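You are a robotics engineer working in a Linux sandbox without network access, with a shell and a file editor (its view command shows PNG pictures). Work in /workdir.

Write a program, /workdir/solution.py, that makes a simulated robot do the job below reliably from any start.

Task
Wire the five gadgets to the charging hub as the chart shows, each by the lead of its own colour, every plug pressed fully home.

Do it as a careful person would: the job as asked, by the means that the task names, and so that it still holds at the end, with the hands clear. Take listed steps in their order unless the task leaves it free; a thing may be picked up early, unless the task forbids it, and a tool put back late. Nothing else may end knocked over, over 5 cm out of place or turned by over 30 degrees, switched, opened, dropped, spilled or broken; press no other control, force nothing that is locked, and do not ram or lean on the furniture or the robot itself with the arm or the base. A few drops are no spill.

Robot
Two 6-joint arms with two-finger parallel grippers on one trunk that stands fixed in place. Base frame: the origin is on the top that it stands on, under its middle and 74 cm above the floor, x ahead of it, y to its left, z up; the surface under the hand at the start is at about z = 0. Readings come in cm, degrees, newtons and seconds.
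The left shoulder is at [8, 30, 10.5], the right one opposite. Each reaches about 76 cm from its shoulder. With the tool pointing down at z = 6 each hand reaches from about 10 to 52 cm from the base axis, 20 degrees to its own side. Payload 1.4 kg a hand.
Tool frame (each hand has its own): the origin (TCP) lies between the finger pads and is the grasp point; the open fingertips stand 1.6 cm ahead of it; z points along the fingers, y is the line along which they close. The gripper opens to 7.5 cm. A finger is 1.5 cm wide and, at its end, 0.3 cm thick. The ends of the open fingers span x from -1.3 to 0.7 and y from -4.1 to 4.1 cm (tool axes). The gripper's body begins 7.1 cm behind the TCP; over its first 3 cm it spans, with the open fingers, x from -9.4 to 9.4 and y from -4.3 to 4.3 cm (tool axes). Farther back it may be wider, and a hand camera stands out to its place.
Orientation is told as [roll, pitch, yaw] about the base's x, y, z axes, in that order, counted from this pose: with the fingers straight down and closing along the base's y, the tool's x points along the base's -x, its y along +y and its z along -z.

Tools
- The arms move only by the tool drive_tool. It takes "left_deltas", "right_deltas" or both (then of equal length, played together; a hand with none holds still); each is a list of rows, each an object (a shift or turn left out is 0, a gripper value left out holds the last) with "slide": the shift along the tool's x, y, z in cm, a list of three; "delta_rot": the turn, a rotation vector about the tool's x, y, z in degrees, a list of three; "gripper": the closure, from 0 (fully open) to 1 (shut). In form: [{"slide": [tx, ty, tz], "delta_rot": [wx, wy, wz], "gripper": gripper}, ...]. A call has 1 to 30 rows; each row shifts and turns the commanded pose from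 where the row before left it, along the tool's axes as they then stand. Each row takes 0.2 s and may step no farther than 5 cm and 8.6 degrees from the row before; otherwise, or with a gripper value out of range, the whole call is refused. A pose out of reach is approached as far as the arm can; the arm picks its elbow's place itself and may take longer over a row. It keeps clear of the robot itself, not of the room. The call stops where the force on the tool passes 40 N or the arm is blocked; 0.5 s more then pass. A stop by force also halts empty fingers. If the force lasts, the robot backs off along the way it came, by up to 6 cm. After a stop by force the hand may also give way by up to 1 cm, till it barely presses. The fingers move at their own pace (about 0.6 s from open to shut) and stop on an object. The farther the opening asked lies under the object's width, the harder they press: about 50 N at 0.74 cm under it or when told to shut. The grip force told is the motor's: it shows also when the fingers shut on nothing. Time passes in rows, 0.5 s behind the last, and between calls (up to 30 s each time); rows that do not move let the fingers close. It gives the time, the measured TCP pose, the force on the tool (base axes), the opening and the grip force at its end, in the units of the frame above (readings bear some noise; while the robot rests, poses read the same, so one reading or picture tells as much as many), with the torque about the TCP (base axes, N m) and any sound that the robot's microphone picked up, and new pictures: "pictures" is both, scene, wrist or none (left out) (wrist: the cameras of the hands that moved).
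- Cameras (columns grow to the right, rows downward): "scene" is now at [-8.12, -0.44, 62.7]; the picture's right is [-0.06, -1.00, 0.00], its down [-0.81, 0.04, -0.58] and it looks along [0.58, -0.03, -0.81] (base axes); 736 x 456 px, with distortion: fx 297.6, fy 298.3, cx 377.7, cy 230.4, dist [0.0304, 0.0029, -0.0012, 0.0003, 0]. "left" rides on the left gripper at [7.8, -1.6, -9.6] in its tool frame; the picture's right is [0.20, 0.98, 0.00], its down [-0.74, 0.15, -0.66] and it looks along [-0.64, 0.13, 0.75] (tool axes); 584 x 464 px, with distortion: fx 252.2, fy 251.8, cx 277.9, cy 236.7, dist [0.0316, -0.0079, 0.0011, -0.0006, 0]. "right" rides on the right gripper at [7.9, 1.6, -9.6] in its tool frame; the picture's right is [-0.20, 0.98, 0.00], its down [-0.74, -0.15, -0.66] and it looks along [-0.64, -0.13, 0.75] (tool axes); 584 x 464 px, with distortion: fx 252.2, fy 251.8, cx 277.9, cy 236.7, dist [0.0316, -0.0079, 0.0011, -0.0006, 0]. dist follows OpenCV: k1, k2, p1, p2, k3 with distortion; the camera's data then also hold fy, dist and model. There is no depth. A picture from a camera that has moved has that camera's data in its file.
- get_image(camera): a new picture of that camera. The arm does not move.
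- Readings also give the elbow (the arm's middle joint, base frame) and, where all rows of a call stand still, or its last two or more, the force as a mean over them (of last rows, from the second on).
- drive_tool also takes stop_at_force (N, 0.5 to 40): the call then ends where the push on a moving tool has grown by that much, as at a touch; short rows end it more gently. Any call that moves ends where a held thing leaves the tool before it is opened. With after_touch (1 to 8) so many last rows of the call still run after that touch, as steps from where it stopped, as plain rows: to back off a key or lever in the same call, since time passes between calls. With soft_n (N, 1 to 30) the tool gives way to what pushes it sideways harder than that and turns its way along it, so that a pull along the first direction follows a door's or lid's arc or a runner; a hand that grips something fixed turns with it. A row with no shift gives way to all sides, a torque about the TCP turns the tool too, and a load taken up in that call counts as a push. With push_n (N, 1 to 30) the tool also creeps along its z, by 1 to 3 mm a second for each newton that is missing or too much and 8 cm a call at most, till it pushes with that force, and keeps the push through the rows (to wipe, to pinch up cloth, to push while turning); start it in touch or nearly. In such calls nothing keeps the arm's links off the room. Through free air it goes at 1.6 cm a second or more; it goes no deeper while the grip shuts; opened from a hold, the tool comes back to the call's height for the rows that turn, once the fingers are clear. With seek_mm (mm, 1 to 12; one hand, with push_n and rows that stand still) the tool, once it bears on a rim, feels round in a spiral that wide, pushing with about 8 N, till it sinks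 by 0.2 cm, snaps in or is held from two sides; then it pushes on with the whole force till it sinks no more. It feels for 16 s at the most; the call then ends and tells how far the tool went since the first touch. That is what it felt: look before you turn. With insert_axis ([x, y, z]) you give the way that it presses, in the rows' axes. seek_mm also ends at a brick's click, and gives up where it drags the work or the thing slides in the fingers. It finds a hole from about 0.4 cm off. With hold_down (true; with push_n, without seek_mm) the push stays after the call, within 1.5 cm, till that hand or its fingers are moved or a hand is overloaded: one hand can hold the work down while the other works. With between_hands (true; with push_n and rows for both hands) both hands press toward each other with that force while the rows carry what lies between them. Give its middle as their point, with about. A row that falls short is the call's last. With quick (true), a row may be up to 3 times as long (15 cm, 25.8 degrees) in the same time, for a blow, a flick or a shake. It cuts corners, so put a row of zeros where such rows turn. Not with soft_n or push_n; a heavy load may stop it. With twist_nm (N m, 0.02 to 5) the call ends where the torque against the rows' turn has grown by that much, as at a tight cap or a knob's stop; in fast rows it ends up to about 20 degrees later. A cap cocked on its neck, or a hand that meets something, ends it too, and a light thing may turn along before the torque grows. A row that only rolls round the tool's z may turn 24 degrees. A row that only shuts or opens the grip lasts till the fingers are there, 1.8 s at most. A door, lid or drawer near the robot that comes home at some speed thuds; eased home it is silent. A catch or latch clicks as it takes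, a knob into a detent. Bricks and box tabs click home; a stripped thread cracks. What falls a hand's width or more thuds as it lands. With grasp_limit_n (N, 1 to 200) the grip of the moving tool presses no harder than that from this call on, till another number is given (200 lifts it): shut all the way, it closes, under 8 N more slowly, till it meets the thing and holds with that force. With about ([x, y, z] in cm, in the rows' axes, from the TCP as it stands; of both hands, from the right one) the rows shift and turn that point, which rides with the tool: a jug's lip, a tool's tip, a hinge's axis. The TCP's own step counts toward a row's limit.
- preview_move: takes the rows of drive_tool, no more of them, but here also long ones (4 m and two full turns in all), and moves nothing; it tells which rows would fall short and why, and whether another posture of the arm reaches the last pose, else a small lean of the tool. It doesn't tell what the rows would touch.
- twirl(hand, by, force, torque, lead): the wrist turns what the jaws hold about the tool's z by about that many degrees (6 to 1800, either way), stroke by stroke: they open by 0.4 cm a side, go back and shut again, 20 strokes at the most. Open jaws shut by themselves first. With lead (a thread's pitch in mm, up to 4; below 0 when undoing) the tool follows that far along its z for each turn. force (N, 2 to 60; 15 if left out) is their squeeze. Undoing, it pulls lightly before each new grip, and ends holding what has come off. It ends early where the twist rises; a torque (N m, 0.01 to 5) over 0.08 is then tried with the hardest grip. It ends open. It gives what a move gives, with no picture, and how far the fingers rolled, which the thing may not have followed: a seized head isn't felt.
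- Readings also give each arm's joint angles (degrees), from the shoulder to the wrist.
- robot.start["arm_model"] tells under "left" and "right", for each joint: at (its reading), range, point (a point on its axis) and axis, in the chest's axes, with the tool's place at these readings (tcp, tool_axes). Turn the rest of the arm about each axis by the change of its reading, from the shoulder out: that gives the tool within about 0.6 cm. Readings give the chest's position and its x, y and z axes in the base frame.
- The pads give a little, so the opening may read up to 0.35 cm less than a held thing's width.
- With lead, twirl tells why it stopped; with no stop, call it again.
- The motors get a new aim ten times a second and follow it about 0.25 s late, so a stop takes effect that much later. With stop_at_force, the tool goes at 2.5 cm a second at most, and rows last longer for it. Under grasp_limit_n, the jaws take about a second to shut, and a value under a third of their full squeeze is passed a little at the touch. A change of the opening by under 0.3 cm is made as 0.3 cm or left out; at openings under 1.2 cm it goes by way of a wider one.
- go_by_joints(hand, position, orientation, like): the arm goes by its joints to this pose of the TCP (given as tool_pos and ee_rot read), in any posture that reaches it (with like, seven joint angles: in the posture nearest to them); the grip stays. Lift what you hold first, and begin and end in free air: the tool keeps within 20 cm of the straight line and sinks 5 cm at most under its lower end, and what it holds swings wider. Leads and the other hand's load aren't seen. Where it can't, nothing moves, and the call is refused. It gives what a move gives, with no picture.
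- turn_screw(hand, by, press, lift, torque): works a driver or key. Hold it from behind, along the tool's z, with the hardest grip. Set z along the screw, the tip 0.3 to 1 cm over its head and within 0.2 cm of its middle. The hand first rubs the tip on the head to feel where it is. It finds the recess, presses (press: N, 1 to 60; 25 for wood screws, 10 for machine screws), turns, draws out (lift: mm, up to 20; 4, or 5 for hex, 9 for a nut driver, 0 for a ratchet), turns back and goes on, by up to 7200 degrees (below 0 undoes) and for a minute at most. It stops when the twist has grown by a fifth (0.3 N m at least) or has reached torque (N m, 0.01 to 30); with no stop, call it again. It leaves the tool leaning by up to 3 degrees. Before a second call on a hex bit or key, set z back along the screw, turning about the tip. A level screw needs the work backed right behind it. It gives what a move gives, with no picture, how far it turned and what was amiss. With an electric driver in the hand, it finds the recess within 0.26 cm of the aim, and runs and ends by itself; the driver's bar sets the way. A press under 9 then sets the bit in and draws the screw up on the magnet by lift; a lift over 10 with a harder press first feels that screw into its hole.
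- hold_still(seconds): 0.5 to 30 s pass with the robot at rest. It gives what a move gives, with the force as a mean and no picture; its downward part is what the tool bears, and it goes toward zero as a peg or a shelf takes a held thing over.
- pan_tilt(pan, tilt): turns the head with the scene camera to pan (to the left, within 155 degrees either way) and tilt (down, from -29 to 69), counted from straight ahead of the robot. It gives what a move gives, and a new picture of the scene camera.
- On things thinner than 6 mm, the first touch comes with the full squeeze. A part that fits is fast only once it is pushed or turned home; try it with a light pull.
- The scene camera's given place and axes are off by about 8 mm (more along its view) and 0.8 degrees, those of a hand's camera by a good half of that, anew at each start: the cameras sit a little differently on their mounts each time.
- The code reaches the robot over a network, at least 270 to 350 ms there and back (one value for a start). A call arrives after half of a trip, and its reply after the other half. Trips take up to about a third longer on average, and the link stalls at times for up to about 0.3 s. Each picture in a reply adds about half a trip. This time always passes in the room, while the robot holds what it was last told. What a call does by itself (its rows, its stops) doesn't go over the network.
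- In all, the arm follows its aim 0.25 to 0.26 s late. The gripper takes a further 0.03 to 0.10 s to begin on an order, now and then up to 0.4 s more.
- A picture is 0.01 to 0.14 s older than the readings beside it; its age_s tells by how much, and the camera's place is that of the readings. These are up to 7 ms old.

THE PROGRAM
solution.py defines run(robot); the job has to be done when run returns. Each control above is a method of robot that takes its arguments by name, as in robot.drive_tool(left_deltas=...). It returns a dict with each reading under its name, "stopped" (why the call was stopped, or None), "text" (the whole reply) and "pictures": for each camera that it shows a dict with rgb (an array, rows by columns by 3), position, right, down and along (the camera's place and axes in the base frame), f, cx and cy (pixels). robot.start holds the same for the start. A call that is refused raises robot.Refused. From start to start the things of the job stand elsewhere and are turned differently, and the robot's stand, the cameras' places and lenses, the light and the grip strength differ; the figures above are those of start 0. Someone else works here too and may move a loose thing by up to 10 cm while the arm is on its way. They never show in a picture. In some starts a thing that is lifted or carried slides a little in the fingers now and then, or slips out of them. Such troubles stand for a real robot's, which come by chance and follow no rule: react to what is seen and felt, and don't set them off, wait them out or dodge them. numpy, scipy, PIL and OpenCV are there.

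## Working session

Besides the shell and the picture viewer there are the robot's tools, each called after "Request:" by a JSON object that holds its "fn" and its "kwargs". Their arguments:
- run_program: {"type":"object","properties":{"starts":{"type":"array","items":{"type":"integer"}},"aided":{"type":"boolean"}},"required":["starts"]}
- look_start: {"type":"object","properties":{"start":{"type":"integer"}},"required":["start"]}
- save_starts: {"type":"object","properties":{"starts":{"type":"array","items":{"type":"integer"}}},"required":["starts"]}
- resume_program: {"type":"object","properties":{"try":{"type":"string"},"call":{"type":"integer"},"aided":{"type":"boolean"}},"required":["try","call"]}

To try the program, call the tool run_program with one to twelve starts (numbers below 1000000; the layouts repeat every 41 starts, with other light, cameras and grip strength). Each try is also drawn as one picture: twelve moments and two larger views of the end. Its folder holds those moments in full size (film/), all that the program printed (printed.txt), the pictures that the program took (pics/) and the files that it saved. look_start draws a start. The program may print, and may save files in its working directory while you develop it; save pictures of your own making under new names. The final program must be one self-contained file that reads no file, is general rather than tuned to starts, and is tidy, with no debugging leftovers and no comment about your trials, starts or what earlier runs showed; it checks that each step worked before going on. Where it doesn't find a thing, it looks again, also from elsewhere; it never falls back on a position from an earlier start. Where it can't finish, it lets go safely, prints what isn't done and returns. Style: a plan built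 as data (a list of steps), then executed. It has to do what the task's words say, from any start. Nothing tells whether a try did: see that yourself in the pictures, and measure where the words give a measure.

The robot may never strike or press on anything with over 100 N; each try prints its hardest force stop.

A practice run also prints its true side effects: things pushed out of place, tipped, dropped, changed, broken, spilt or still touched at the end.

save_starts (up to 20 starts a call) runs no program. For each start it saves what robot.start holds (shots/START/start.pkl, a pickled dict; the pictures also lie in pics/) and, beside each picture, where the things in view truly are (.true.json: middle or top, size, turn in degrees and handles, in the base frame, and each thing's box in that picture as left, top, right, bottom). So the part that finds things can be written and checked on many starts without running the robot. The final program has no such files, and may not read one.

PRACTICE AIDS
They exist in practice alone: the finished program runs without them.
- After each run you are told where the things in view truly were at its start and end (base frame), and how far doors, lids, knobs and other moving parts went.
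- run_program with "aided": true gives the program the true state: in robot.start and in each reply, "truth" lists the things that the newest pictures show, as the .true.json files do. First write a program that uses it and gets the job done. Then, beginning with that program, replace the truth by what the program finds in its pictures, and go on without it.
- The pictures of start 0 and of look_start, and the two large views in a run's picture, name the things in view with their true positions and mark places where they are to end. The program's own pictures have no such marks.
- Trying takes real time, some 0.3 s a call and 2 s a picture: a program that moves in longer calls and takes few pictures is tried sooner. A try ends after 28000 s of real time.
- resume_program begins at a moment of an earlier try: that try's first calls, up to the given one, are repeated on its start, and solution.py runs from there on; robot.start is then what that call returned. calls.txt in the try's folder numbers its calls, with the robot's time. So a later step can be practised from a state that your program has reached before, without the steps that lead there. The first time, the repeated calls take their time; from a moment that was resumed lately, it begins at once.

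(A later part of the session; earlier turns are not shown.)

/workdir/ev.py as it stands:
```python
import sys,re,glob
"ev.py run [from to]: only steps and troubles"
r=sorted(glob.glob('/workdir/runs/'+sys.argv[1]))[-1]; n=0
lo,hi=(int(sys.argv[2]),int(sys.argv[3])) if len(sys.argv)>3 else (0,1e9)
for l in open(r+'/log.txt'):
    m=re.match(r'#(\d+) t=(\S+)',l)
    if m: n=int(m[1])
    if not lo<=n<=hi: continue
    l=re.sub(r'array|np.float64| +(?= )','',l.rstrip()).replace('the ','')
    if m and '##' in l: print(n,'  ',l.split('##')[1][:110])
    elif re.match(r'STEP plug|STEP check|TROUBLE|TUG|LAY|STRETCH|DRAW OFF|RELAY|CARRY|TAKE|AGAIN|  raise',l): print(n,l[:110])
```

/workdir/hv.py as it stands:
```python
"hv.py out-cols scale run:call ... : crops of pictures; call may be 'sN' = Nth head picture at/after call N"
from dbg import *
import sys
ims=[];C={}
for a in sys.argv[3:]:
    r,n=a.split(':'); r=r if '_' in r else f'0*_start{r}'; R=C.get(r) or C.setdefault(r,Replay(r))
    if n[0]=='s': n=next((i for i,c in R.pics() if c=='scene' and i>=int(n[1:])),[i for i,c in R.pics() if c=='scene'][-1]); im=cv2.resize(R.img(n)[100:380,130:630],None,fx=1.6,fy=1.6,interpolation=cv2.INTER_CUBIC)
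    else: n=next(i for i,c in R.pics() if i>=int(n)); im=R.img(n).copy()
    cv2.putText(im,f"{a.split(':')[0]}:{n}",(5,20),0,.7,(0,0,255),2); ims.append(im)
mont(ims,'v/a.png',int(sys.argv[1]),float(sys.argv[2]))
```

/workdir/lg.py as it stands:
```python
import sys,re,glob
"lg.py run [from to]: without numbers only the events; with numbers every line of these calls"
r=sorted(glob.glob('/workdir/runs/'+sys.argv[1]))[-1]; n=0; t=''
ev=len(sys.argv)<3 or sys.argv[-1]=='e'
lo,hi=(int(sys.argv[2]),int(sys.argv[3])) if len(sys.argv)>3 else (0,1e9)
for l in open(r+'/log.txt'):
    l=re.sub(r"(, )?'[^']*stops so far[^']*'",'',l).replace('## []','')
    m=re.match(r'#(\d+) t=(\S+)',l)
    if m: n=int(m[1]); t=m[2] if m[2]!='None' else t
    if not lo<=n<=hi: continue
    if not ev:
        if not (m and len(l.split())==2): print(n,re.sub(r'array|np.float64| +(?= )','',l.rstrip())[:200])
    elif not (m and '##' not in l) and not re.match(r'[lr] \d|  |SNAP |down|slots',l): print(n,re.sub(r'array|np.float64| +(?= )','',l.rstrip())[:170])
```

Request:
{"fn": "run_program", "kwargs": {"starts": [319,322,289,291,292,294,300,302,313,314,316,326]}}

```text
start 319: the program ran to its end; ended at 1394 s after 523 calls; force stops 0; side effects: none; picture: runs/041_start319/film.png
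truly, at the start (base frame, cm): red lead middle [21.3, 26.1, 0.2]; blue lead middle [33.1, 26.2, 0.2]; blue wide plug middle [35.7, 36.0, 0.5], turned -27.0 degrees; blue small plug middle [39.5, 33.9, 0.5], turned -27.0 degrees; white lead middle [15.8, -0.6, 0.2]; white wide plug middle [19.1, 8.9, 0.5], turned -31.0 degrees; white small plug middle [22.8, 6.5, 0.5], turned -31.0 degrees; yellow lead middle [29.5, -19.4, 0.2]; yellow wide plug middle [32.6, -9.0, 0.5], turned 22.0 degrees; yellow small plug middle [36.7, -7.3, 0.6], turned 22.0 degrees; green lead middle [46.3, -25.4, 3.7]; green wide plug middle [35.4, -16.9, 0.5], turned 32.0 degrees; green small plug middle [39.1, -14.7, 0.5], turned 32.0 degrees; pocket radio middle [46.6, 33.2, 4.3], turned -94.0 degrees; battery pack middle [47.1, 21.4, 6.9], turned -91.0 degrees; emergency lantern middle [45.8, -24.7, 7.5], turned -97.0 degrees
truly, at the end (base frame, cm): red lead middle [33.7, 18.8, 2.8]; red wide plug middle [42.0, 4.5, 2.8], turned -90.0 degrees; red small plug middle [44.2, 33.0, 2.8], turned -90.0 degrees; blue lead middle [33.2, 16.3, 1.5]; blue wide plug middle [42.0, 11.7, 2.8], turned -91.0 degrees; blue small plug middle [41.5, 21.3, 2.8], turned -88.0 degrees; white lead middle [33.2, -8.4, 1.9]; white wide plug middle [42.0, -2.7, 2.9], turned -90.0 degrees; white small plug middle [43.5, -12.8, 2.8], turned -91.0 degrees; yellow lead middle [32.3, -6.9, 1.1]; yellow wide plug middle [42.0, 8.1, 2.8], turned -90.0 degrees; yellow small plug middle [42.0, -24.8, 2.8], turned -90.0 degrees; green lead middle [30.4, -17.4, 1.1]; green wide plug middle [42.0, 0.9, 2.8], turned -90.0 degrees; green small plug middle [41.2, -35.5, 2.8], turned -90.0 degrees
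[] 469
10 True

start 322: the program ran to its end; ended at 1435 s after 538 calls; force stops 0; side effects: none; picture: runs/041_start322/film.png
truly, at the start (base frame, cm): red lead middle [17.4, 14.5, 0.2]; red wide plug middle [15.2, 27.9, 0.5], turned 0.0 degrees; red small plug middle [19.6, 27.9, 0.6], turned 0.0 degrees; blue lead middle [29.3, 14.8, 0.2]; blue wide plug middle [28.0, 24.8, 0.5], turned -5.0 degrees; blue small plug middle [32.4, 24.3, 0.5], turned -5.0 degrees; white lead middle [27.8, -12.4, 0.2]; white wide plug middle [27.5, -2.4, 0.5], turned -8.0 degrees; white small plug middle [31.8, -3.2, 0.5], turned -8.0 degrees; yellow lead middle [14.9, -41.3, 0.2]; yellow wide plug middle [18.2, -27.6, 0.5], turned -22.0 degrees; yellow small plug middle [22.3, -29.3, 0.6], turned -22.0 degrees; green lead middle [28.4, -31.0, 0.2]; green wide plug middle [30.6, -16.1, 0.5], turned -17.0 degrees; green small plug middle [34.8, -17.5, 0.5], turned -17.0 degrees; wifi router middle [42.9, -20.4, 7.3], turned -98.0 degrees
truly, at the end (base frame, cm): red lead middle [34.3, 9.8, 2.6]; red wide plug middle [42.0, -5.5, 2.9], turned -90.0 degrees; red small plug middle [44.2, 24.4, 2.8], turned -90.0 degrees; blue lead middle [36.0, 1.9, 1.5]; blue wide plug middle [42.0, 1.7, 2.8], turned -90.0 degrees; blue small plug middle [41.5, 10.1, 2.8], turned -90.0 degrees; white lead middle [33.5, -17.1, 1.6]; white wide plug middle [42.0, -12.7, 2.9], turned -90.0 degrees; white small plug middle [43.5, -21.8, 2.8], turned -90.0 degrees; yellow lead middle [30.8, -17.4, 1.2]; yellow wide plug middle [42.0, -1.9, 2.8], turned -90.0 degrees; yellow small plug middle [42.0, -32.7, 2.8], turned -91.0 degrees; green lead middle [30.2,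 -27.1, 1.0]; green wide plug middle [42.0, -9.2, 2.8], turned -89.0 degrees; green small plug middle [41.1, -44.6, 2.8], turned -93.0 degrees
[] 480
10 True

start 289: the program ran to its end; ended at 2422 s after 901 calls; force stops 3, the hardest at 68 N; side effects: gadget trap tipped; gadget trap is still touched; picture: runs/041_start289/film.png
truly, at the start (base frame, cm): red lead middle [21.4, 30.1, 0.3]; blue lead middle [25.1, 25.9, 0.2]; blue wide plug middle [22.6, 35.7, 0.5], turned 1.0 degrees; blue small plug middle [27.1, 35.7, 0.5], turned 1.0 degrees; white lead middle [20.0, -10.4, 0.2]; white wide plug middle [17.7, -0.6, 0.5], turned 1.0 degrees; white small plug middle [22.1, -0.6, 0.5], turned 1.0 degrees; yellow lead middle [23.2, -27.4, 0.2]; yellow wide plug middle [19.6, -13.8, 0.5], turned 6.0 degrees; yellow small plug middle [24.0, -13.3, 0.6], turned 6.0 degrees; green lead middle [38.2, -27.9, 0.2]; green wide plug middle [32.1, -14.2, 0.5], turned 16.0 degrees; green small plug middle [36.4, -13.1, 0.5], turned 16.0 degrees; battery pack middle [47.1, 26.2, 6.9], turned -90.0 degrees; pocket radio middle [43.6, 37.6, 4.3], turned -102.0 degrees; emergency lantern middle [46.1, -18.7, 7.5], turned -94.0 degrees
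truly, at the end (base frame, cm): red lead middle [35.3, 20.0, 2.2]; red wide plug middle [42.0, 9.5, 2.7], turned -90.0 degrees; red small plug middle [44.2, 37.5, 2.8], turned -90.0 degrees; blue lead middle [33.6, 20.3, 1.6]; blue wide plug middle [42.0, 16.7, 2.8], turned -91.0 degrees; blue small plug middle [41.4, 26.1, 2.8], turned -88.0 degrees; white wide plug middle [18.0, -2.5, 0.5], turned 4.0 degrees; white small plug middle [22.2, -1.8, 0.5], turned 5.0 degrees; yellow lead middle [27.6, -26.8, 0.2]; green lead middle [37.4, -19.0, 0.2]; green wide plug middle [36.5, -2.1, 0.5], turned -9.0 degrees; green small plug middle [37.5, -7.9, 0.5], turned 34.0 degrees; mosquito trap middle [18.8, -8.1, 7.3], turned -5.0 degrees; wifi router middle [48.2, -6.9, 7.3], turned -90.0 degrees; emergency lantern middle [47.4, -17.3, 7.5], turned -90.0 degrees; battery pack middle [47.2, 26.2, 6.9], turned -90.0 degrees
CRASH RuntimeError('call limit')

start 291: the program ran to its end; ended at 1336 s after 495 calls; force stops 0; side effects: none; picture: runs/041_start291/film.png
truly, at the start (base frame, cm): red lead middle [14.2, 17.8, 0.2]; red wide plug middle [18.5, 30.7, 0.5], turned -28.0 degrees; red small plug middle [22.4, 28.7, 0.6], turned -28.0 degrees; blue lead middle [24.7, 17.3, 0.2]; blue wide plug middle [29.2, 26.3, 0.5], turned -40.0 degrees; blue small plug middle [32.5, 23.4, 0.5], turned -40.0 degrees; white lead middle [25.0, -9.9, 1.3]; white wide plug middle [24.3, -4.6, 0.5], turned 24.0 degrees; white small plug middle [28.4, -3.0, 0.5], turned 23.0 degrees; yellow lead middle [29.6, -27.9, 0.4]; yellow wide plug middle [22.7, -16.2, 0.5], turned 13.0 degrees; yellow small plug middle [26.8, -13.6, 0.6], turned 24.0 degrees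; green lead middle [30.7, -25.7, 0.3]; green wide plug middle [32.5, -10.1, 0.5], turned -10.0 degrees; green small plug middle [36.7, -12.9, 0.5], turned -6.0 degrees; pocket radio middle [41.3, 30.8, 4.3], turned -86.0 degrees
truly, at the end (base frame, cm): red lead middle [34.2, 14.7, 2.8]; red wide plug middle [42.0, 4.5, 2.8], turned -90.0 degrees; red small plug middle [44.2, 30.8, 2.8], turned -90.0 degrees; blue lead middle [33.3, 15.4, 1.5]; blue wide plug middle [42.0, 11.7, 2.8], turned -91.0 degrees; blue small plug middle [41.5, 20.5, 2.8], turned -88.0 degrees; white lead middle [35.5, -4.4, 2.5]; white wide plug middle [42.0, -2.7, 2.8], turned -89.0 degrees; white small plug middle [43.5, -11.8, 2.8], turned -91.0 degrees; yellow lead middle [31.1, -8.0, 1.2]; yellow wide plug middle [42.0, 8.1, 2.8], turned -90.0 degrees; yellow small plug middle [42.0, -24.1, 2.8], turned -91.0 degrees; green lead middle [30.9, -17.6, 0.9]; green wide plug middle [42.0, 0.9, 2.8], turned -89.0 degrees; green small plug middle [41.2, -36.0, 2.8], turned -90.0 degrees
[] 442
9 True

start 292: the program ran to its end; ended at 1382 s after 522 calls; force stops 0; side effects: none; picture: runs/041_start292/film.png
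truly, at the start (base frame, cm): red lead middle [9.6, 55.4, 0.2]; red wide plug middle [10.0, 68.9, 0.5], turned -11.0 degrees; red small plug middle [14.3, 68.1, 0.6], turned -11.0 degrees; blue lead middle [34.3, 62.6, 0.2]; blue wide plug middle [27.7, 70.2, 0.5], turned 28.0 degrees; blue small plug middle [31.6, 72.2, 0.5], turned 28.0 degrees; white lead middle [19.9, 28.9, 0.2]; white small plug middle [27.7, 35.2, 0.5], turned -38.0 degrees; yellow lead middle [26.7, 8.0, 0.2]; yellow wide plug middle [20.5, 20.6, 0.5], turned 17.0 degrees; yellow small plug middle [24.7, 21.9, 0.6], turned 17.0 degrees; green lead middle [34.5, 5.9, 0.2]; green wide plug middle [32.6, 20.8, 0.5], turned -1.0 degrees; green small plug middle [37.0, 20.6, 0.5], turned -1.0 degrees; wifi router middle [37.0, 38.3, 7.3], turned -84.0 degrees; emergency lantern middle [44.1, 17.5, 7.5], turned -98.0 degrees
truly, at the end (base frame, cm): red lead middle [39.5, 56.6, 1.2]; red wide plug middle [42.0, 44.5, 2.8], turned -90.0 degrees; red small plug middle [44.2, 73.4, 2.8], turned -89.0 degrees; blue lead middle [33.5, 54.9, 1.6]; blue wide plug middle [42.0, 51.7, 2.8], turned -90.0 degrees; blue small plug middle [41.5, 60.8, 2.8], turned -88.0 degrees; white lead middle [33.3, 32.1, 1.5]; white wide plug middle [42.0, 37.3, 2.8], turned -90.0 degrees; white small plug middle [43.5, 28.3, 2.8], turned -91.0 degrees; yellow lead middle [32.0, 31.6, 1.3]; yellow wide plug middle [42.0, 48.1, 2.8], turned -90.0 degrees; yellow small plug middle [42.0, 17.0, 2.8], turned -90.0 degrees; green lead middle [30.7, 22.7, 1.0]; green wide plug middle [42.0, 40.8, 2.8], turned -88.0 degrees; green small plug middle [41.2, 4.2, 2.8], turned -91.0 degrees
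[] 465
10 True

start 294: the program ran to its end; ended at 1418 s after 545 calls; force stops 0; side effects: none; picture: runs/041_start294/film.png
truly, at the start (base frame, cm): red lead middle [24.4, 23.4, 0.2]; red wide plug middle [19.4, 35.4, 0.5], turned 24.0 degrees; red small plug middle [23.4, 37.2, 0.6], turned 24.0 degrees; blue lead middle [32.0, 17.8, 0.3]; blue wide plug middle [28.5, 25.9, 0.5], turned 10.0 degrees; blue small plug middle [32.8, 26.5, 0.5], turned 10.0 degrees; white lead middle [27.5, -12.7, 0.2]; white wide plug middle [28.4, -2.7, 0.5], turned -15.0 degrees; white small plug middle [32.6, -4.0, 0.5], turned -15.0 degrees; yellow lead middle [29.6, -35.3, 0.3]; yellow wide plug middle [27.0, -21.4, 0.5], turned 2.0 degrees; yellow small plug middle [31.4, -21.3, 0.6], turned 2.0 degrees; green lead middle [32.1, -26.2, 0.3]; green wide plug middle [31.8, -11.3, 0.5], turned -4.0 degrees; green small plug middle [36.2, -11.7, 0.5], turned -4.0 degrees; pocket radio middle [42.8, 24.5, 4.3], turned -78.0 degrees
truly, at the end (base frame, cm): red lead middle [33.7, 17.7, 1.5]; red wide plug middle [42.0, 4.5, 2.8], turned -91.0 degrees; red small plug middle [44.2, 30.0, 2.8], turned -90.0 degrees; blue lead middle [34.8, 15.2, 1.6]; blue wide plug middle [42.0, 11.7, 2.8], turned -90.0 degrees; blue small plug middle [41.5, 20.5, 2.8], turned -90.0 degrees; white lead middle [33.3, -8.1, 1.4]; white wide plug middle [42.0, -2.7, 2.8], turned -90.0 degrees; white small plug middle [43.5, -13.0, 2.8], turned -90.0 degrees; yellow lead middle [31.1, -8.7, 1.0]; yellow wide plug middle [42.0, 8.1, 2.8], turned -90.0 degrees; yellow small plug middle [42.0, -24.0, 2.8], turned -91.0 degrees; green lead middle [32.4, -17.6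, 1.2]; green wide plug middle [42.0, 0.8, 2.8], turned -87.0 degrees; green small plug middle [41.2, -35.0, 2.8], turned -92.0 degrees
[] 489
10 True

start 300: the program ran to its end; ended at 1279 s after 481 calls; force stops 0; side effects: none; picture: runs/041_start300/film.png
truly, at the start (base frame, cm): red lead middle [12.6, 56.6, 0.2]; red wide plug middle [9.1, 69.7, 0.5], turned 6.0 degrees; red small plug middle [13.5, 70.2, 0.6], turned 5.0 degrees; blue lead middle [34.4, 66.8, 0.2]; blue wide plug middle [30.6, 76.2, 0.5], turned 9.0 degrees; blue small plug middle [35.0, 76.8, 0.5], turned 9.0 degrees; white lead middle [27.9, 40.5, 0.2]; white wide plug middle [21.6, 48.3, 0.5], turned 26.0 degrees; white small plug middle [25.6, 50.2, 0.5], turned 26.0 degrees; yellow lead middle [22.1, 6.9, 0.2]; yellow wide plug middle [22.9, 20.9, 0.5], turned -12.0 degrees; yellow small plug middle [27.2, 20.0, 0.6], turned -12.0 degrees; green lead middle [32.8, 13.4, 0.2]; green wide plug middle [31.6, 28.1, 0.5], turned 2.0 degrees; green small plug middle [36.0, 28.2, 0.5], turned 2.0 degrees; wifi router middle [38.1, 38.3, 7.3], turned -57.0 degrees
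truly, at the end (base frame, cm): red lead middle [38.4, 57.0, 1.7]; red wide plug middle [42.0, 44.5, 2.8], turned -90.0 degrees; red small plug middle [44.2, 73.8, 2.8], turned -89.0 degrees; blue lead middle [34.4, 54.4, 1.7]; blue wide plug middle [42.0, 51.7, 2.8], turned -91.0 degrees; blue small plug middle [41.5, 61.9, 2.8], turned -85.0 degrees; white lead middle [33.2, 31.9, 2.7]; white wide plug middle [42.0, 37.3, 2.9], turned -90.0 degrees; white small plug middle [43.5, 28.5, 2.8], turned -91.0 degrees; yellow lead middle [32.6, 32.0, 1.8]; yellow wide plug middle [42.0, 48.1, 2.8], turned -89.0 degrees; yellow small plug middle [42.0, 17.9, 2.8], turned -90.0 degrees; green lead middle [30.3, 23.1, 1.0]; green wide plug middle [42.0, 40.8, 2.8], turned -89.0 degrees; green small plug middle [41.2, 5.0, 2.8], turned -91.0 degrees
[] 424
10 True

start 302: the program ran to its end; ended at 1451 s after 563 calls; force stops 0; side effects: none; picture: runs/041_start302/film.png
truly, at the start (base frame, cm): red lead middle [25.1, 23.3, 0.2]; red wide plug middle [18.3, 35.1, 0.5], turned 21.0 degrees; red small plug middle [22.4, 36.7, 0.6], turned 21.0 degrees; blue lead middle [36.2, 29.9, 0.2]; blue wide plug middle [33.2, 37.5, 0.5], turned 38.0 degrees; blue small plug middle [36.7, 40.1, 0.5], turned 38.0 degrees; white lead middle [23.5, -11.8, 0.2]; white wide plug middle [17.9, -3.4, 0.5], turned 22.0 degrees; white small plug middle [22.1, -1.9, 0.5], turned 21.0 degrees; yellow lead middle [23.5, -27.1, 0.3]; yellow wide plug middle [20.1, -13.4, 0.5], turned 6.0 degrees; yellow small plug middle [24.5, -13.1, 0.6], turned 4.0 degrees; green lead middle [37.4, -12.3, 0.2]; green wide plug middle [32.1, 0.5, 0.5], turned 33.0 degrees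; green small plug middle [35.8, 2.9, 0.5], turned 33.0 degrees; pocket radio middle [40.6, 26.2, 4.3], turned -85.0 degrees
truly, at the end (base frame, cm): red lead middle [34.1, 18.0, 1.5]; red wide plug middle [42.0, 4.5, 2.8], turned -91.0 degrees; red small plug middle [44.2, 30.4, 2.8], turned -90.0 degrees; blue lead middle [33.4, 15.3, 1.4]; blue wide plug middle [42.0, 11.7, 2.8], turned -90.0 degrees; blue small plug middle [41.5, 20.6, 2.8], turned -90.0 degrees; white lead middle [33.3, -8.7, 1.4]; white wide plug middle [42.0, -2.7, 2.8], turned -90.0 degrees; white small plug middle [43.5, -13.6, 2.8], turned -90.0 degrees; yellow lead middle [31.0, -8.1, 1.1]; yellow wide plug middle [41.9, 8.1, 2.8], turned -89.0 degrees; yellow small plug middle [42.0, -23.8, 2.8], turned -91.0 degrees; green lead middle [35.2, -15.0, 1.4]; green wide plug middle [42.0, 0.9, 2.8], turned -90.0 degrees; green small plug middle [41.2, -36.0, 2.8], turned -91.0 degrees
[] 508
10 True

start 313: the program ran to its end; ended at 1621 s after 614 calls; force stops 0; side effects: none; picture: runs/041_start313/film.png
truly, at the start (base frame, cm): red lead middle [19.7, 26.5, 0.2]; blue lead middle [34.9, 31.1, 0.2]; blue wide plug middle [30.5, 38.7, 0.5], turned 39.0 degrees; blue small plug middle [34.0, 41.3, 0.5], turned 39.0 degrees; white lead middle [26.2, 0.5, 0.3]; white wide plug middle [30.2, 7.5, 0.5], turned -13.0 degrees; white small plug middle [34.5, 6.3, 0.5], turned -13.0 degrees; yellow lead middle [20.1, -8.7, 0.2]; yellow wide plug middle [12.2, 2.9, 0.5], turned 26.0 degrees; yellow small plug middle [16.1, 4.8, 0.6], turned 26.0 degrees; green lead middle [29.8, -16.3, 0.2]; green wide plug middle [27.9, -1.4, 0.5], turned -1.0 degrees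; green small plug middle [32.3, -1.6, 0.5], turned -1.0 degrees; battery pack middle [41.8, 29.0, 6.9], turned -60.0 degrees; mosquito trap middle [45.3, -24.4, 6.8], turned -91.0 degrees; emergency lantern middle [44.6, -14.1, 7.5], turned -89.0 degrees
truly, at the end (base frame, cm): red lead middle [33.8, 26.1, 2.4]; red wide plug middle [42.0, 14.5, 2.8], turned -90.0 degrees; red small plug middle [44.2, 42.1, 2.8], turned -90.0 degrees; blue lead middle [33.3, 25.3, 1.1]; blue wide plug middle [42.0, 21.7, 2.8], turned -90.0 degrees; blue small plug middle [41.5, 30.7, 2.8], turned -89.0 degrees; white lead middle [34.0, 4.1, 1.3]; white wide plug middle [42.0, 7.3, 2.8], turned -90.0 degrees; white small plug middle [43.5, -2.5, 2.8], turned -90.0 degrees; yellow lead middle [31.0, 2.0, 1.2]; yellow wide plug middle [42.0, 18.1, 2.8], turned -90.0 degrees; yellow small plug middle [42.0, -14.0, 2.8], turned -90.0 degrees; green lead middle [30.2, -6.5, 1.1]; green wide plug middle [42.0, 10.9, 2.8], turned -90.0 degrees; green small plug middle [41.2, -24.2, 2.8], turned -90.0 degrees
[] 557
10 True

start 314: the program ran to its end; ended at 1931 s after 771 calls; force stops 0; side effects: none; picture: runs/041_start314/film.png
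truly, at the start (base frame, cm): red lead middle [31.8, 32.4, 0.2]; red wide plug middle [32.7, 42.1, 0.5], turned 32.0 degrees; red small plug middle [36.5, 44.5, 0.6], turned 32.0 degrees; blue lead middle [30.2, 16.8, 0.2]; blue wide plug middle [30.9, 26.9, 0.5], turned -17.0 degrees; blue small plug middle [35.1, 25.5, 0.5], turned -17.0 degrees; white lead middle [35.8, -1.8, 0.2]; white wide plug middle [33.6, 8.1, 0.5], turned 0.0 degrees; white small plug middle [38.0, 8.0, 0.5], turned 0.0 degrees; yellow lead middle [24.3, -31.2, 0.4]; yellow wide plug middle [18.7, -18.3, 0.5], turned 15.0 degrees; yellow small plug middle [23.0, -17.2, 0.6], turned 14.0 degrees; green lead middle [28.1, -24.6, 0.3]; green wide plug middle [31.4, -10.1, 0.5], turned -21.0 degrees; green small plug middle [35.5, -11.6, 0.5], turned -21.0 degrees; pocket radio middle [44.1, 33.7, 4.3], turned -99.0 degrees
truly, at the end (base frame, cm): red lead middle [28.9, 1.7, 1.4]; red wide plug middle [42.0, 4.4, 2.8], turned 94.0 degrees; red small plug middle [28.9, 17.0, 2.8], turned 159.0 degrees; blue lead middle [33.4, 14.7, 2.4]; blue wide plug middle [42.0, 11.7, 2.7], turned -91.0 degrees; blue small plug middle [41.5, 21.1, 2.8], turned -88.0 degrees; white lead middle [37.5, -7.4, 2.9]; white wide plug middle [42.0, -2.7, 2.9], turned -90.0 degrees; white small plug middle [43.5, -11.4, 2.8], turned -88.0 degrees; yellow lead middle [31.6, -8.9, 1.4]; yellow wide plug middle [41.8, 7.9, 2.8], turned -84.0 degrees; yellow small plug middle [42.0, -22.7, 2.8], turned -90.0 degrees; green lead middle [34.2, -16.2, 2.1]; green wide plug middle [42.0, 0.9, 2.8], turned -90.0 degrees; green small plug middle [41.2, -34.0, 2.8], turned 90.0 degrees
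[] 731
10 True

start 316: the simulator could not run this start; take another

start 326: the program ran to its end; ended at 1534 s after 575 calls; force stops 0; side effects: none; picture: runs/041_start326/film.png
truly, at the start (base frame, cm): red lead middle [23.1, 16.7, 0.2]; red wide plug middle [21.4, 29.8, 0.5], turned 5.0 degrees; red small plug middle [25.8, 30.2, 0.6], turned 5.0 degrees; blue lead middle [34.5, 20.5, 0.2]; blue wide plug middle [31.5, 30.1, 0.5], turned 5.0 degrees; blue small plug middle [35.9, 30.3, 0.5], turned 5.0 degrees; white lead middle [28.5, -4.6, 0.2]; white wide plug middle [26.6, 5.3, 0.5], turned -2.0 degrees; white small plug middle [31.0, 5.1, 0.5], turned -2.0 degrees; yellow lead middle [32.9, -35.9, 0.2]; yellow wide plug middle [32.0, -21.9, 0.5], turned -5.0 degrees; yellow small plug middle [36.4, -22.3, 0.6], turned -5.0 degrees; green lead middle [32.3, -27.1, 0.3]; green wide plug middle [27.8, -14.5, 0.5], turned 37.0 degrees; green small plug middle [31.4, -11.9, 0.5], turned 37.0 degrees; pocket radio middle [42.7, 28.1, 4.3], turned -77.0 degrees
truly, at the end (base frame, cm): red lead middle [34.1, 14.1, 2.2]; red wide plug middle [42.0, -0.5, 2.9], turned -90.0 degrees; red small plug middle [44.2, 27.9, 2.8], turned -90.0 degrees; blue lead middle [36.0, 9.4, 1.8]; blue wide plug middle [42.0, 6.7, 2.9], turned -91.0 degrees; blue small plug middle [41.5, 16.3, 2.8], turned -90.0 degrees; white lead middle [33.3, -13.4, 1.5]; white wide plug middle [42.0, -7.7, 2.9], turned -90.0 degrees; white small plug middle [43.5, -17.6, 2.8], turned -90.0 degrees; yellow lead middle [31.4, -13.9, 1.4]; yellow wide plug middle [42.0, 3.1, 2.8], turned -90.0 degrees; yellow small plug middle [41.9, -29.2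, 2.8], turned -90.0 degrees; green lead middle [30.5, -20.3, 1.0]; green wide plug middle [42.0, -4.1, 2.8], turned -90.0 degrees; green small plug middle [41.2, -39.7, 2.7], turned -94.0 degrees
[] 518
10 True
```

```bash
cd /workdir; python3 ev.py 041_start289 40 420 | cut -c1-170
```

```text
43 STEP plug in leads that arch over a gadget
63 CARRY white [36.03 3.58 22.08] [47.15 -6.86 0. ] left [ 0. -0.67 -0.74]
89 TUG green hub [ 41.98 -32.45 645.08] [ 41.72 -31.49 645.08] [-10.72 9. 0. ] right [-0.34 0. -0.94]
106 CARRY green [ 57.6 -27.43 4.98] [ 46. -27.85 0. ] right [ 0.78 0.45 -0.42]
133 STEP plug green lead into mosquito trap
136 LAY green gadget [ 30.62 -31.5 241.95] right 0 {'gadget': ([ 34.7 , -22.5 , -38.38]), 'hub': ([ 32.8 , -18.19,
144 TROUBLE fingers have not closed on green cord alone
147 STEP plug green lead into mosquito trap
153 LAY green gadget [ 38.1 -32.65 189.84] right 42 {'gadget': ([ 38.22, -10.14, 52.15]), 'hub': ([ 34.28, -10.55,
158 TROUBLE something holds hand up
161 STEP plug green lead into mosquito trap
167 RELAY green gadget [ 36.36 -8.81 115.24] [35.25 -2.81 45. ] right [-1.4 0. 1.6] [ 0. 0. -1.]
169 TROUBLE green plug lies otherwise than it seemed
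172 STEP plug green lead into mosquito trap
178 LAY green gadget [ 34.49 -14.54 116.03] right 0 {'gadget': ([ 35.15, -22.25, -30. ]), 'hub': ([ 37.35, -18.44,
186 TROUBLE fingers have not closed on green cord alone
189 STEP plug green lead into port 4
195 RELAY green hub [ 32.32 -9.59 119.19] [35.25 -0.59 75. ] left [-0.05 -0. 1.66] [-0.67 0. -0.74]
213 TAKE green hub [35.24 -0.48 83.97] right
215     ['stopped in row 15 (right hand): force on tool passed its limit at 68 N (readings are from after stop); comm
215 TROUBLE right arm stopped: stopped in row 15 (right hand): force on tool passed its limit at 68 N (readings ar
216     ['stopped in row 12 (right hand): force on tool passed its limit at 42 N (readings are from after stop); comm
218 STEP plug green lead into port 4
224 TAKE green hub [36.8 -1.08 76.27] right
226 TROUBLE green plug lies otherwise than it seemed
229 STEP plug green lead into port 4
235 LAY green hub [ 32.45 -27.51 99.24] right 0 {'hub': ([ 32.35, 0.35, -30. ]), 'gadget': ([ 30.15, -3.46, -30. ]
243 TROUBLE fingers have not closed on green cord alone
246 STEP plug green lead into port 4
252 TAKE green hub [36.85 -0.85 82.71] right
254 TROUBLE table is not in picture
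257 STEP plug blue lead into battery pack
263 LAY blue gadget [ 24.18 19.17 156.81] left 0 {'gadget': ([38.24, 32.61, 62.73]), 'hub': ([34.26, 34.7 , 66.3 ]
282 TAKE blue gadget [37.45 32.25 70.96] left
297     ['heard: snap']
300 STEP plug blue lead into port 1
306 TAKE blue hub [31.53 35.6 69.78] left
323     ['heard: snap']
326 STEP plug yellow lead into emergency lantern
332 LAY yellow gadget [ 31.4 -35.57 204.04] right 0 {'gadget': ([32.94, 3.75, 40.11]), 'hub': ([29.55, 6.67, 34.21
340 TROUBLE fingers have not closed on yellow cord alone
343 STEP plug yellow lead into emergency lantern
349 LAY yellow gadget [ 32.22 -35.06 236.82] right 0 {'gadget': ([36.99, 5.59, 9.87]), 'hub': ([35.51, 9.83, 4.57]
357 TROUBLE fingers have not closed on yellow cord alone
360 STEP plug yellow lead into emergency lantern
366 LAY yellow gadget [ 32.49 -34.22 257.52] right 0 {'gadget': ([36.41, 5.47, -4.87]), 'hub': ([36.08, 9.96, -9.8
374 TROUBLE fingers have not closed on yellow cord alone
377 STEP plug yellow lead into emergency lantern
383 LAY yellow gadget [ 30.2 -35.77 176.92] right 0 {'gadget': ([31. , -4.63, 85.44]), 'hub': ([26.49, -4.95, 81.1
391 TROUBLE fingers have not closed on yellow cord alone
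394 STEP plug yellow lead into port 2
400 LAY yellow hub [ 29.27 -36.01 155.86] right 0 {'hub': ([34.03, 6.04, 66.08]), 'gadget': ([38.46, 5.25, 70.68])
408 TROUBLE fingers have not closed on yellow cord alone
411 STEP plug yellow lead into port 2
417 TAKE yellow hub [ 19.36 -12.84 102.99] right
419 TROUBLE table is not in picture
420     ['stopped in row 7 (right hand): force on tool passed its limit at 42 N (readings are from after stop); comma
```

```bash
cd /workdir && python3 ev.py 041_start314 40 740 | cut -c1-150 | grep -v "heard: snap"
```

```text
43 STEP plug in leads that arch over a gadget
68 STEP plug white lead into wifi router
69 LAY white gadget [ 37.62 -7.76 227.84] right 0 {'gadget': ([29.69, -3.35, 21.02]), 'hub': ([27.79, 0.63, 25.78
77 TROUBLE fingers have not closed on white cord alone
79 STEP plug white lead into wifi router
83 TAKE white gadget [38.15 9.11 85.91] right
104 STEP plug white lead into port 5
108 TAKE white hub [ 35.33 8.03 110.38] right
114 STRETCH [ 35.24 14.03 105. ]
123 RELAY white hub [ 38.58 8.66 108.72] [35.24 8.66 60. ] left [-0.05 -0. 1.66] [-0.67 0. -0.74]
125 TROUBLE white plug lies otherwise than it seemed
127 STEP plug white lead into port 5
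131 RELAY white hub [ 38.8 6.88 107.87] [35.24 6.88 75. ] left [-0.05 -0. 1.66] [-0.67 0. -0.74]
148 RELAY white hub [ 35.57 8.34 117.98] [ 32.24 8.34 105. ] left [-0.05 -0. 1.66] [-0.67 0. -0.74]
163 TAKE white hub [ 33.19 8.04 122.03] right
168 STRETCH [ 35.24 14.04 105. ]
177 RELAY white hub [38.78 8.82 87.64] [35.24 8.82 75. ] left [-1.3 -0. 1.6] [ 0. 0. -1.]
194 RELAY white hub [ 35.42 8.66 116.42] [ 32.24 8.66 105. ] left [-0.05 -0. 1.66] [-0.67 0. -0.74]
209 RELAY white hub [ 33.32 7.92 127.27] [ 29.24 7.92 105. ] left [-0.05 -0. 1.66] [-0.67 0. -0.74]
221 TROUBLE white plug does not lie as it should
223 STEP plug white lead into port 5
227 TAKE white hub [ 31.39 7.16 132.62] right
229 TROUBLE white plug lies otherwise than it seemed
231 STEP plug white lead into port 5
235 TAKE white hub [ 30.13 8.44 128.05] right
241 STRETCH [ 35.24 14.44 105. ]
250 RELAY white hub [ 37.91 8.69 108.47] [35.24 8.69 75. ] left [-0.05 -0. 1.66] [-0.67 0. -0.74]
252 TROUBLE white plug lies otherwise than it seemed
254 STEP plug green lead into mosquito trap
258 LAY green gadget [ 25.03 -35.82 189.94] right 0 {'gadget': ([ 35.82, -20.05, 58.07]), 'hub': ([ 31.66, -17.69,
276 TAKE green gadget [ 33.2 -19.86 66.33] right
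296 STEP plug green lead into port 4
300 RELAY green hub [ 26.17 -37.48 -174.5 ] [ 29.24 -16.48 90. ] right [-1.3 -0. 1.6] [ 0. 0. -1.]
316 RELAY green hub [ 28.27 -18.36 135.6 ] [35.24 -6.36 75. ] left [-0.05 -0. 1.66] [-0.67 0. -0.74]
332 TAKE green hub [34.3 -6.46 92.47] right
351 STEP plug red lead into pocket radio
355 LAY red gadget [ 27.81 24.51 213.47] left 0 {'gadget': ([37.04, 34.06, 19.6 ]), 'hub': ([35.43, 38.18, 20.66])
373 LAY red gadget [ 21.8 47.89 147.19] left 0 {'gadget': ([37.96, 43.24, 50.04]), 'hub': ([34.52, 43.99, 43.47])}
390 RELAY red gadget [ 27.35 45.38 -105.69] [ 35.24 30.38 -75. ] left [-0.71 -0. 1.74] [-0.34 0. -0.94]
406 TAKE red gadget [ 35.09 30.28 -79.96] left
427 STEP plug red lead into port 3
431 TAKE red hub [33.31 45.55 9.51] left
449 STEP plug blue lead into battery pack
453 TAKE blue gadget [36.06 26.02 52.64] left
473 STEP plug blue lead into port 1
477 TAKE blue hub [33.26 31.88 51.9 ] left
495 STEP plug yellow lead into emergency lantern
499 TROUBLE no hand can get at yellow plug for gadget
499 STEP plug yellow lead into emergency lantern
500 TROUBLE no hand can get at yellow plug for gadget
500 STEP plug yellow lead into emergency lantern
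501 TROUBLE no hand can get at yellow plug for gadget
501 STEP plug yellow lead into emergency lantern
502 TROUBLE no hand can get at yellow plug for gadget
502 STEP plug yellow lead into port 2
503 RELAY yellow hub [ 31.71 -34.95 -166.31] [ 29.24 1.05 -15. ] right [-0.71 -0. 1.74] [-0.34 0. -0.94]
505 TROUBLE yellow plug lies otherwise than it seemed
507 STEP plug yellow lead into port 2
511 RELAY yellow hub [ 32.33 -34.25 163.72] [ 35.24 -1.25 -30. ] right [-0.71 -0.27 1.83] [-0.34 0.15 -0.93]
519 TROUBLE fingers have not closed on yellow plug alone
522 STEP plug yellow lead into port 2
526 LAY yellow hub [ 30.77 -11.76 -35.35] right 0 {'hub': ([ 32.34, 0.08, -30. ]), 'gadget': ([ 30.14, -3.73, -30.
543 TAKE yellow hub [ 32.39 0.77 -28.44] left
563 STEP plug yellow lead into emergency lantern
567 TAKE yellow gadget [ 31.2 -2.46 -22.11] right
585 STEP check that every plug is home
590 STEP plug in leads that arch over a gadget
591 STEP plug white lead into port 5
592 TROUBLE no hand can get at white plug for hub
592 STEP plug white lead into port 5
593 TAKE white hub [ 39.74 7.7 -68.58] left
595 TROUBLE white plug lies otherwise than it seemed
597 STEP plug white lead into port 5
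601 TAKE white hub [ 40.08 5.71 -68.51] left
606 TROUBLE something holds hand up
608 STEP plug white lead into port 5
612 TAKE white hub [ 40.08 5.71 -68.51] left
619 TROUBLE fingers have not closed on white plug alone
622 STEP check that every plug is home
627 STEP plug in leads that arch over a gadget
628 STEP plug white lead into port 5
629 TAKE white hub [ 39.34 7.67 -78. ] left
636 STRETCH [ 17.24 -4.33 -105. ]
645 TAKE white hub [ 18.66 -0.01 125.66] right
651 STRETCH [ 23.24 5.99 105. ]
660 TAKE white hub [ 24.16 4.85 117.21] right
667 STRETCH [ 32.24 10.85 105. ]
676 RELAY white hub [ 34.19 7.53 -77.62] [ 35.24 -10.47 -60. ] right [-0.71 -0. 1.74] [-0.34 0. -0.94]
691 RELAY white hub [ 32.02 -7.59 146.51] [32.24 7.41 90. ] right [-1.99 0. 1.74] [ 0.34 0. -0.94]
698 TROUBLE fingers have not closed on white plug alone
701 STEP plug white lead into port 5
705 TAKE white hub [ 30.03 -6.72 119.96] right
726 STEP check that every plug is home
739 AGAIN green gadget 1.28
```

```bash
cd /workdir && python3 lg.py 041_start289 105 146 | grep -vE "^[0-9]+ +(#|plugs)|gadget (red|blue|white|yellow)" | cut -c1-150; python3 hv.py 3 0.66 041_start289:s106 041_start289:108 041_start289:s130 041_start289:s136 041_start289:138 041_start289:s153
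```

```text
105 r 10 [ 25.08 -29.51 62.36] [-1.8 -0.3 -0.1 -0.9 -1.3 0.7] [ 0.3 -0.1 -2.6] 2.01
105 SNAP 105
106  gadget green [ 59.4 -28.63 4.85] 0.36 [-1.8 1.2 0.13]
106 slots {'blue': ([47.15, 26.17, 0. ]), 'red': ([48.4 , 37.59, 0. ]), 'white': ([48.15, -6.89, 0. ]), 'yellow': ([ 47.3 , -18.65, 0. ]), 'green': ([
106 CARRY green [ 57.6 -27.43 4.98] [ 46. -27.85 0. ] right [ 0.78 0.45 -0.42]
107 r 10 [ 32.41 -29.87 31.98] [0.1 0.1 1.1 0.3 0.2 0. ] [-0.4 0.2 0.5] 2.01
108 r 9 [ 51.46 -31.61 10.35] [-0.1 1.1 0. -0.6 -0.5 -0.1] [0.4 0.6 1.8] 7.5
108 check_gadget green [ 0.24 -0.37] 0.6 8467
109 r 3 [ 54.77 -29.99 8.44] [ 0.3 0.8 -0.5 -1.3 0.5 0.6] [-3.5 1.6 0.1] 7.5
110 r 1 [ 55.05 -30.01 8.83] [ 0.3 -0.5 0.4 -0.5 0.4 0.4] [ 1.9 -0.8 0.2] 7.5
111 r 1 [ 54.68 -29.89 8.54] [ 0.1 -0.4 0.1 0.2 -0.4 0. ] [ 0.9 -0.1 0.5] 7.5
112 r 4 [ 56.9 -28.37 7.18] [ 0.3 0.8 -1. -0.6 0.5 0.4] [-3.3 0.6 0.9] 7.5
113 r 1 [ 56.98 -28.4 7.27] [ 0.3 0.8 -0.9 -0.5 0.4 0.4] [-3.1 0.5 0. ] 6.48
113 gadget width 6.48 [-0.07 -0.05 -0.13]
114 r 7 [ 56.9 -28.47 8.04] [ 0.2 -2.6 -2. -2.8 -1.2 0.2] [ 1. 0.1 -5.7] 6.48
114 weight 3.61126520846611 [-0.16 -0.11 0.64]
115 r 2 [ 57.03 -28.36 8.5 ] [ 0.1 -2.5 -1.8 -4.2 -1.7 0.3] [ 0.3 -0.3 -5.8] 6.48
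115 weight 4.8205595894010225 [-0.03 -0.01 1.1 ]
116 r 2 [ 57.17 -28.45 8.99] [ 0.2 -2.5 -1.7 -4.9 -2. -0.2] [-0.4 0.8 -5.4] 6.48
116 weight 5.321806879100418 [ 0.11 -0.1 1.59]
117 r 15 [ 45.57 -28.3 9.85] [ 0. -0.6 -1. -4.9 -0.4 0.3] [ 1.1 0. -2. ] 6.06
118 r 12 [ 45.81 -28.21 8.68] [-0. 1.4 0.9 0.4 0.9 -0.5] [-2.1 0. 3.6] 6.06
119 r 1 [ 45.73 -28.44 7.98] [ 0.3 0.5 0.7 0.5 0.8 -0.4] [ 0.3 -0.1 0.8] 7.5
120 r 3 [ 42.73 -29.67 8.49] [-0.4 -0.4 0.3 -0.8 -1.3 -0.1] [ 3.7 0. -1.9] 7.5
121 r 3 [ 38.75 -31.6 8.82] [-0. -1.2 -0.3 -2.9 -1.8 -0. ] [ 1.9 -0.2 -4.6] 7.5
121 PUSH green [ 46. -27.85 0. ] [ 47. -27.85 0. ] right
122 r 12 [ 38.49 -27.35 10.22] [-0. 0.9 1.9 2. 0.3 0. ] [-1.1 -1. 5.9] 7.44
122 check_gadget green [-0.6 -0.1] 0.59 18410
123 r 2 [ 41.77 -27.46 8.58] [-0.2 3.6 3.1 7.3 0. 0. ] [-7.2 0.1 14.1] 7.44
124 r 19 [ 44.52 -27.48 8.35] [-0.1 4.1 1.6 7.7 -0.9 0.2] [-12.9 -1. 14.3] 7.44
125 r 30 [ 44.83 -27.64 8.93] [ 0.2 2.4 -0.1 -4.2 0.9 0.5] [-13.1 -0.8 8.4] 7.44
126 r 9 [ 44.8 -27.6 8.82] [ 0.2 3.9 0.6 -1.6 0.9 0.5] [-18.7 -0.2 13.4] 7.44
126 pushed [4.25 0.25 5.91] 1.3918343380291567
127 r 3 [ 36.99 -27.71 8.88] [ 0. 0.7 0.2 2.8 -0.2 -0.2] [ 1.1 -1.3 2.1] 7.44
128 r 6 [ 31.18 -30.11 29.24] [ 0.3 0. -2.4 -2.5 -0.3 0.1] [-1. 0.6 -7.3] 7.44
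130 r 10 [ 26.59 -29.55 58.67] [-1.5 -0.5 -1.6 -7.5 -1.2 0.3] [-0.8 -1.3 -3.9] 7.44
130 SNAP 130
133  gadget green [ 46.98 -27.19 -16.99] 0.2 [ 0.02 -0.66 16.99]
133 slots {'blue': ([47.15, 26.14, 0. ]), 'red': ([48.4 , 37.61, 0. ]), 'white': ([48.15, -6.89, 0. ]), 'yellow': ([ 47.3 , -17.28, 0. ]), 'green': ([
133 STEP plug the green lead into the mosquito trap
133 SNAP 133
136  gadget green [ 47.04 -26.98 -14.5 ] 0.17 [-0.04 -0.86 14.5 ]
136 STATE green [35.88 -5.26 70.95] True 0.07 False True [32.43 -8.48 52.57]
136 LAY green gadget [ 30.62 -31.5 241.95] right 0 {'gadget': ([ 34.7 , -22.5 , -38.38]), 'hub': ([ 32.8 , -18.19, -56.76])} 5.852347692157873
137 r 10 [ 31.58 -29.9 30.32] [ 0. -0.4 -0.3 -2.3 -0.1 -0.1] [-0.5 0.8 -2.3] 7.44
138 r 13 [ 30.94 -31.12 7.51] [-0.3 0.4 0.7 1.3 0.8 -0.3] [0.2 0.1 0.7] 7.44
138 cord [-0.72 0.67 1.2 ] -0.0 0.0 1.0 0.67
139 r 3 [ 30.83 -29.89 3.54] [-0.5 1.4 1.7 1.5 2.7 -0.4] [2.7 5. 6.1] 7.47
140 r 1 [ 30.85 -29.9 3.45] [-0.8 1.6 1.9 1.9 3.1 -0.5] [2.5 4.8 8. ] 7.44
141 r 1 [ 30.75 -29.94 3.42] [-1. 1.9 2.2 2.2 3.4 -0.5] [2.4 5.2 8.8] 7.44
142 r 4 [ 30.61 -30.12 2.88] [-1.3 3.8 4.3 -0.8 3.2 -1. ] [ 3.9 7.1 22.6] 7.44
142 down [0.74 0.76 1.28] [ 3.9 7.1 22.6]
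143 r 1 [ 30.6 -30.11 2.88] [-1.3 3.8 4.3 -0.8 3.2 -1.1] [ 3.4 7.7 23.6] 7.44
143 width 7.44 0.4
144 r 2 [ 30.68 -30.14 3.05] [-1.3 2.5 2.8 2.2 3.1 -1. ] [ 3.6 7.2 14.4] 7.44
144 cord held 7.44 50.9
144  raise the fingers have not closed on the green cord alone
144 TROUBLE the fingers have not closed on the green cord alone
145 r 2 [ 30.81 -30.08 3.06] [-0.9 2.5 2.7 1.3 1.1 -0.6] [ 4.6 6. 14.8] 7.44
146 r 1 [ 30.72 -30.09 2.94] [-0.9 2.3 2.6 1.3 1.1 -0.7] [ 1.5 3.4 11.9] 7.5
```

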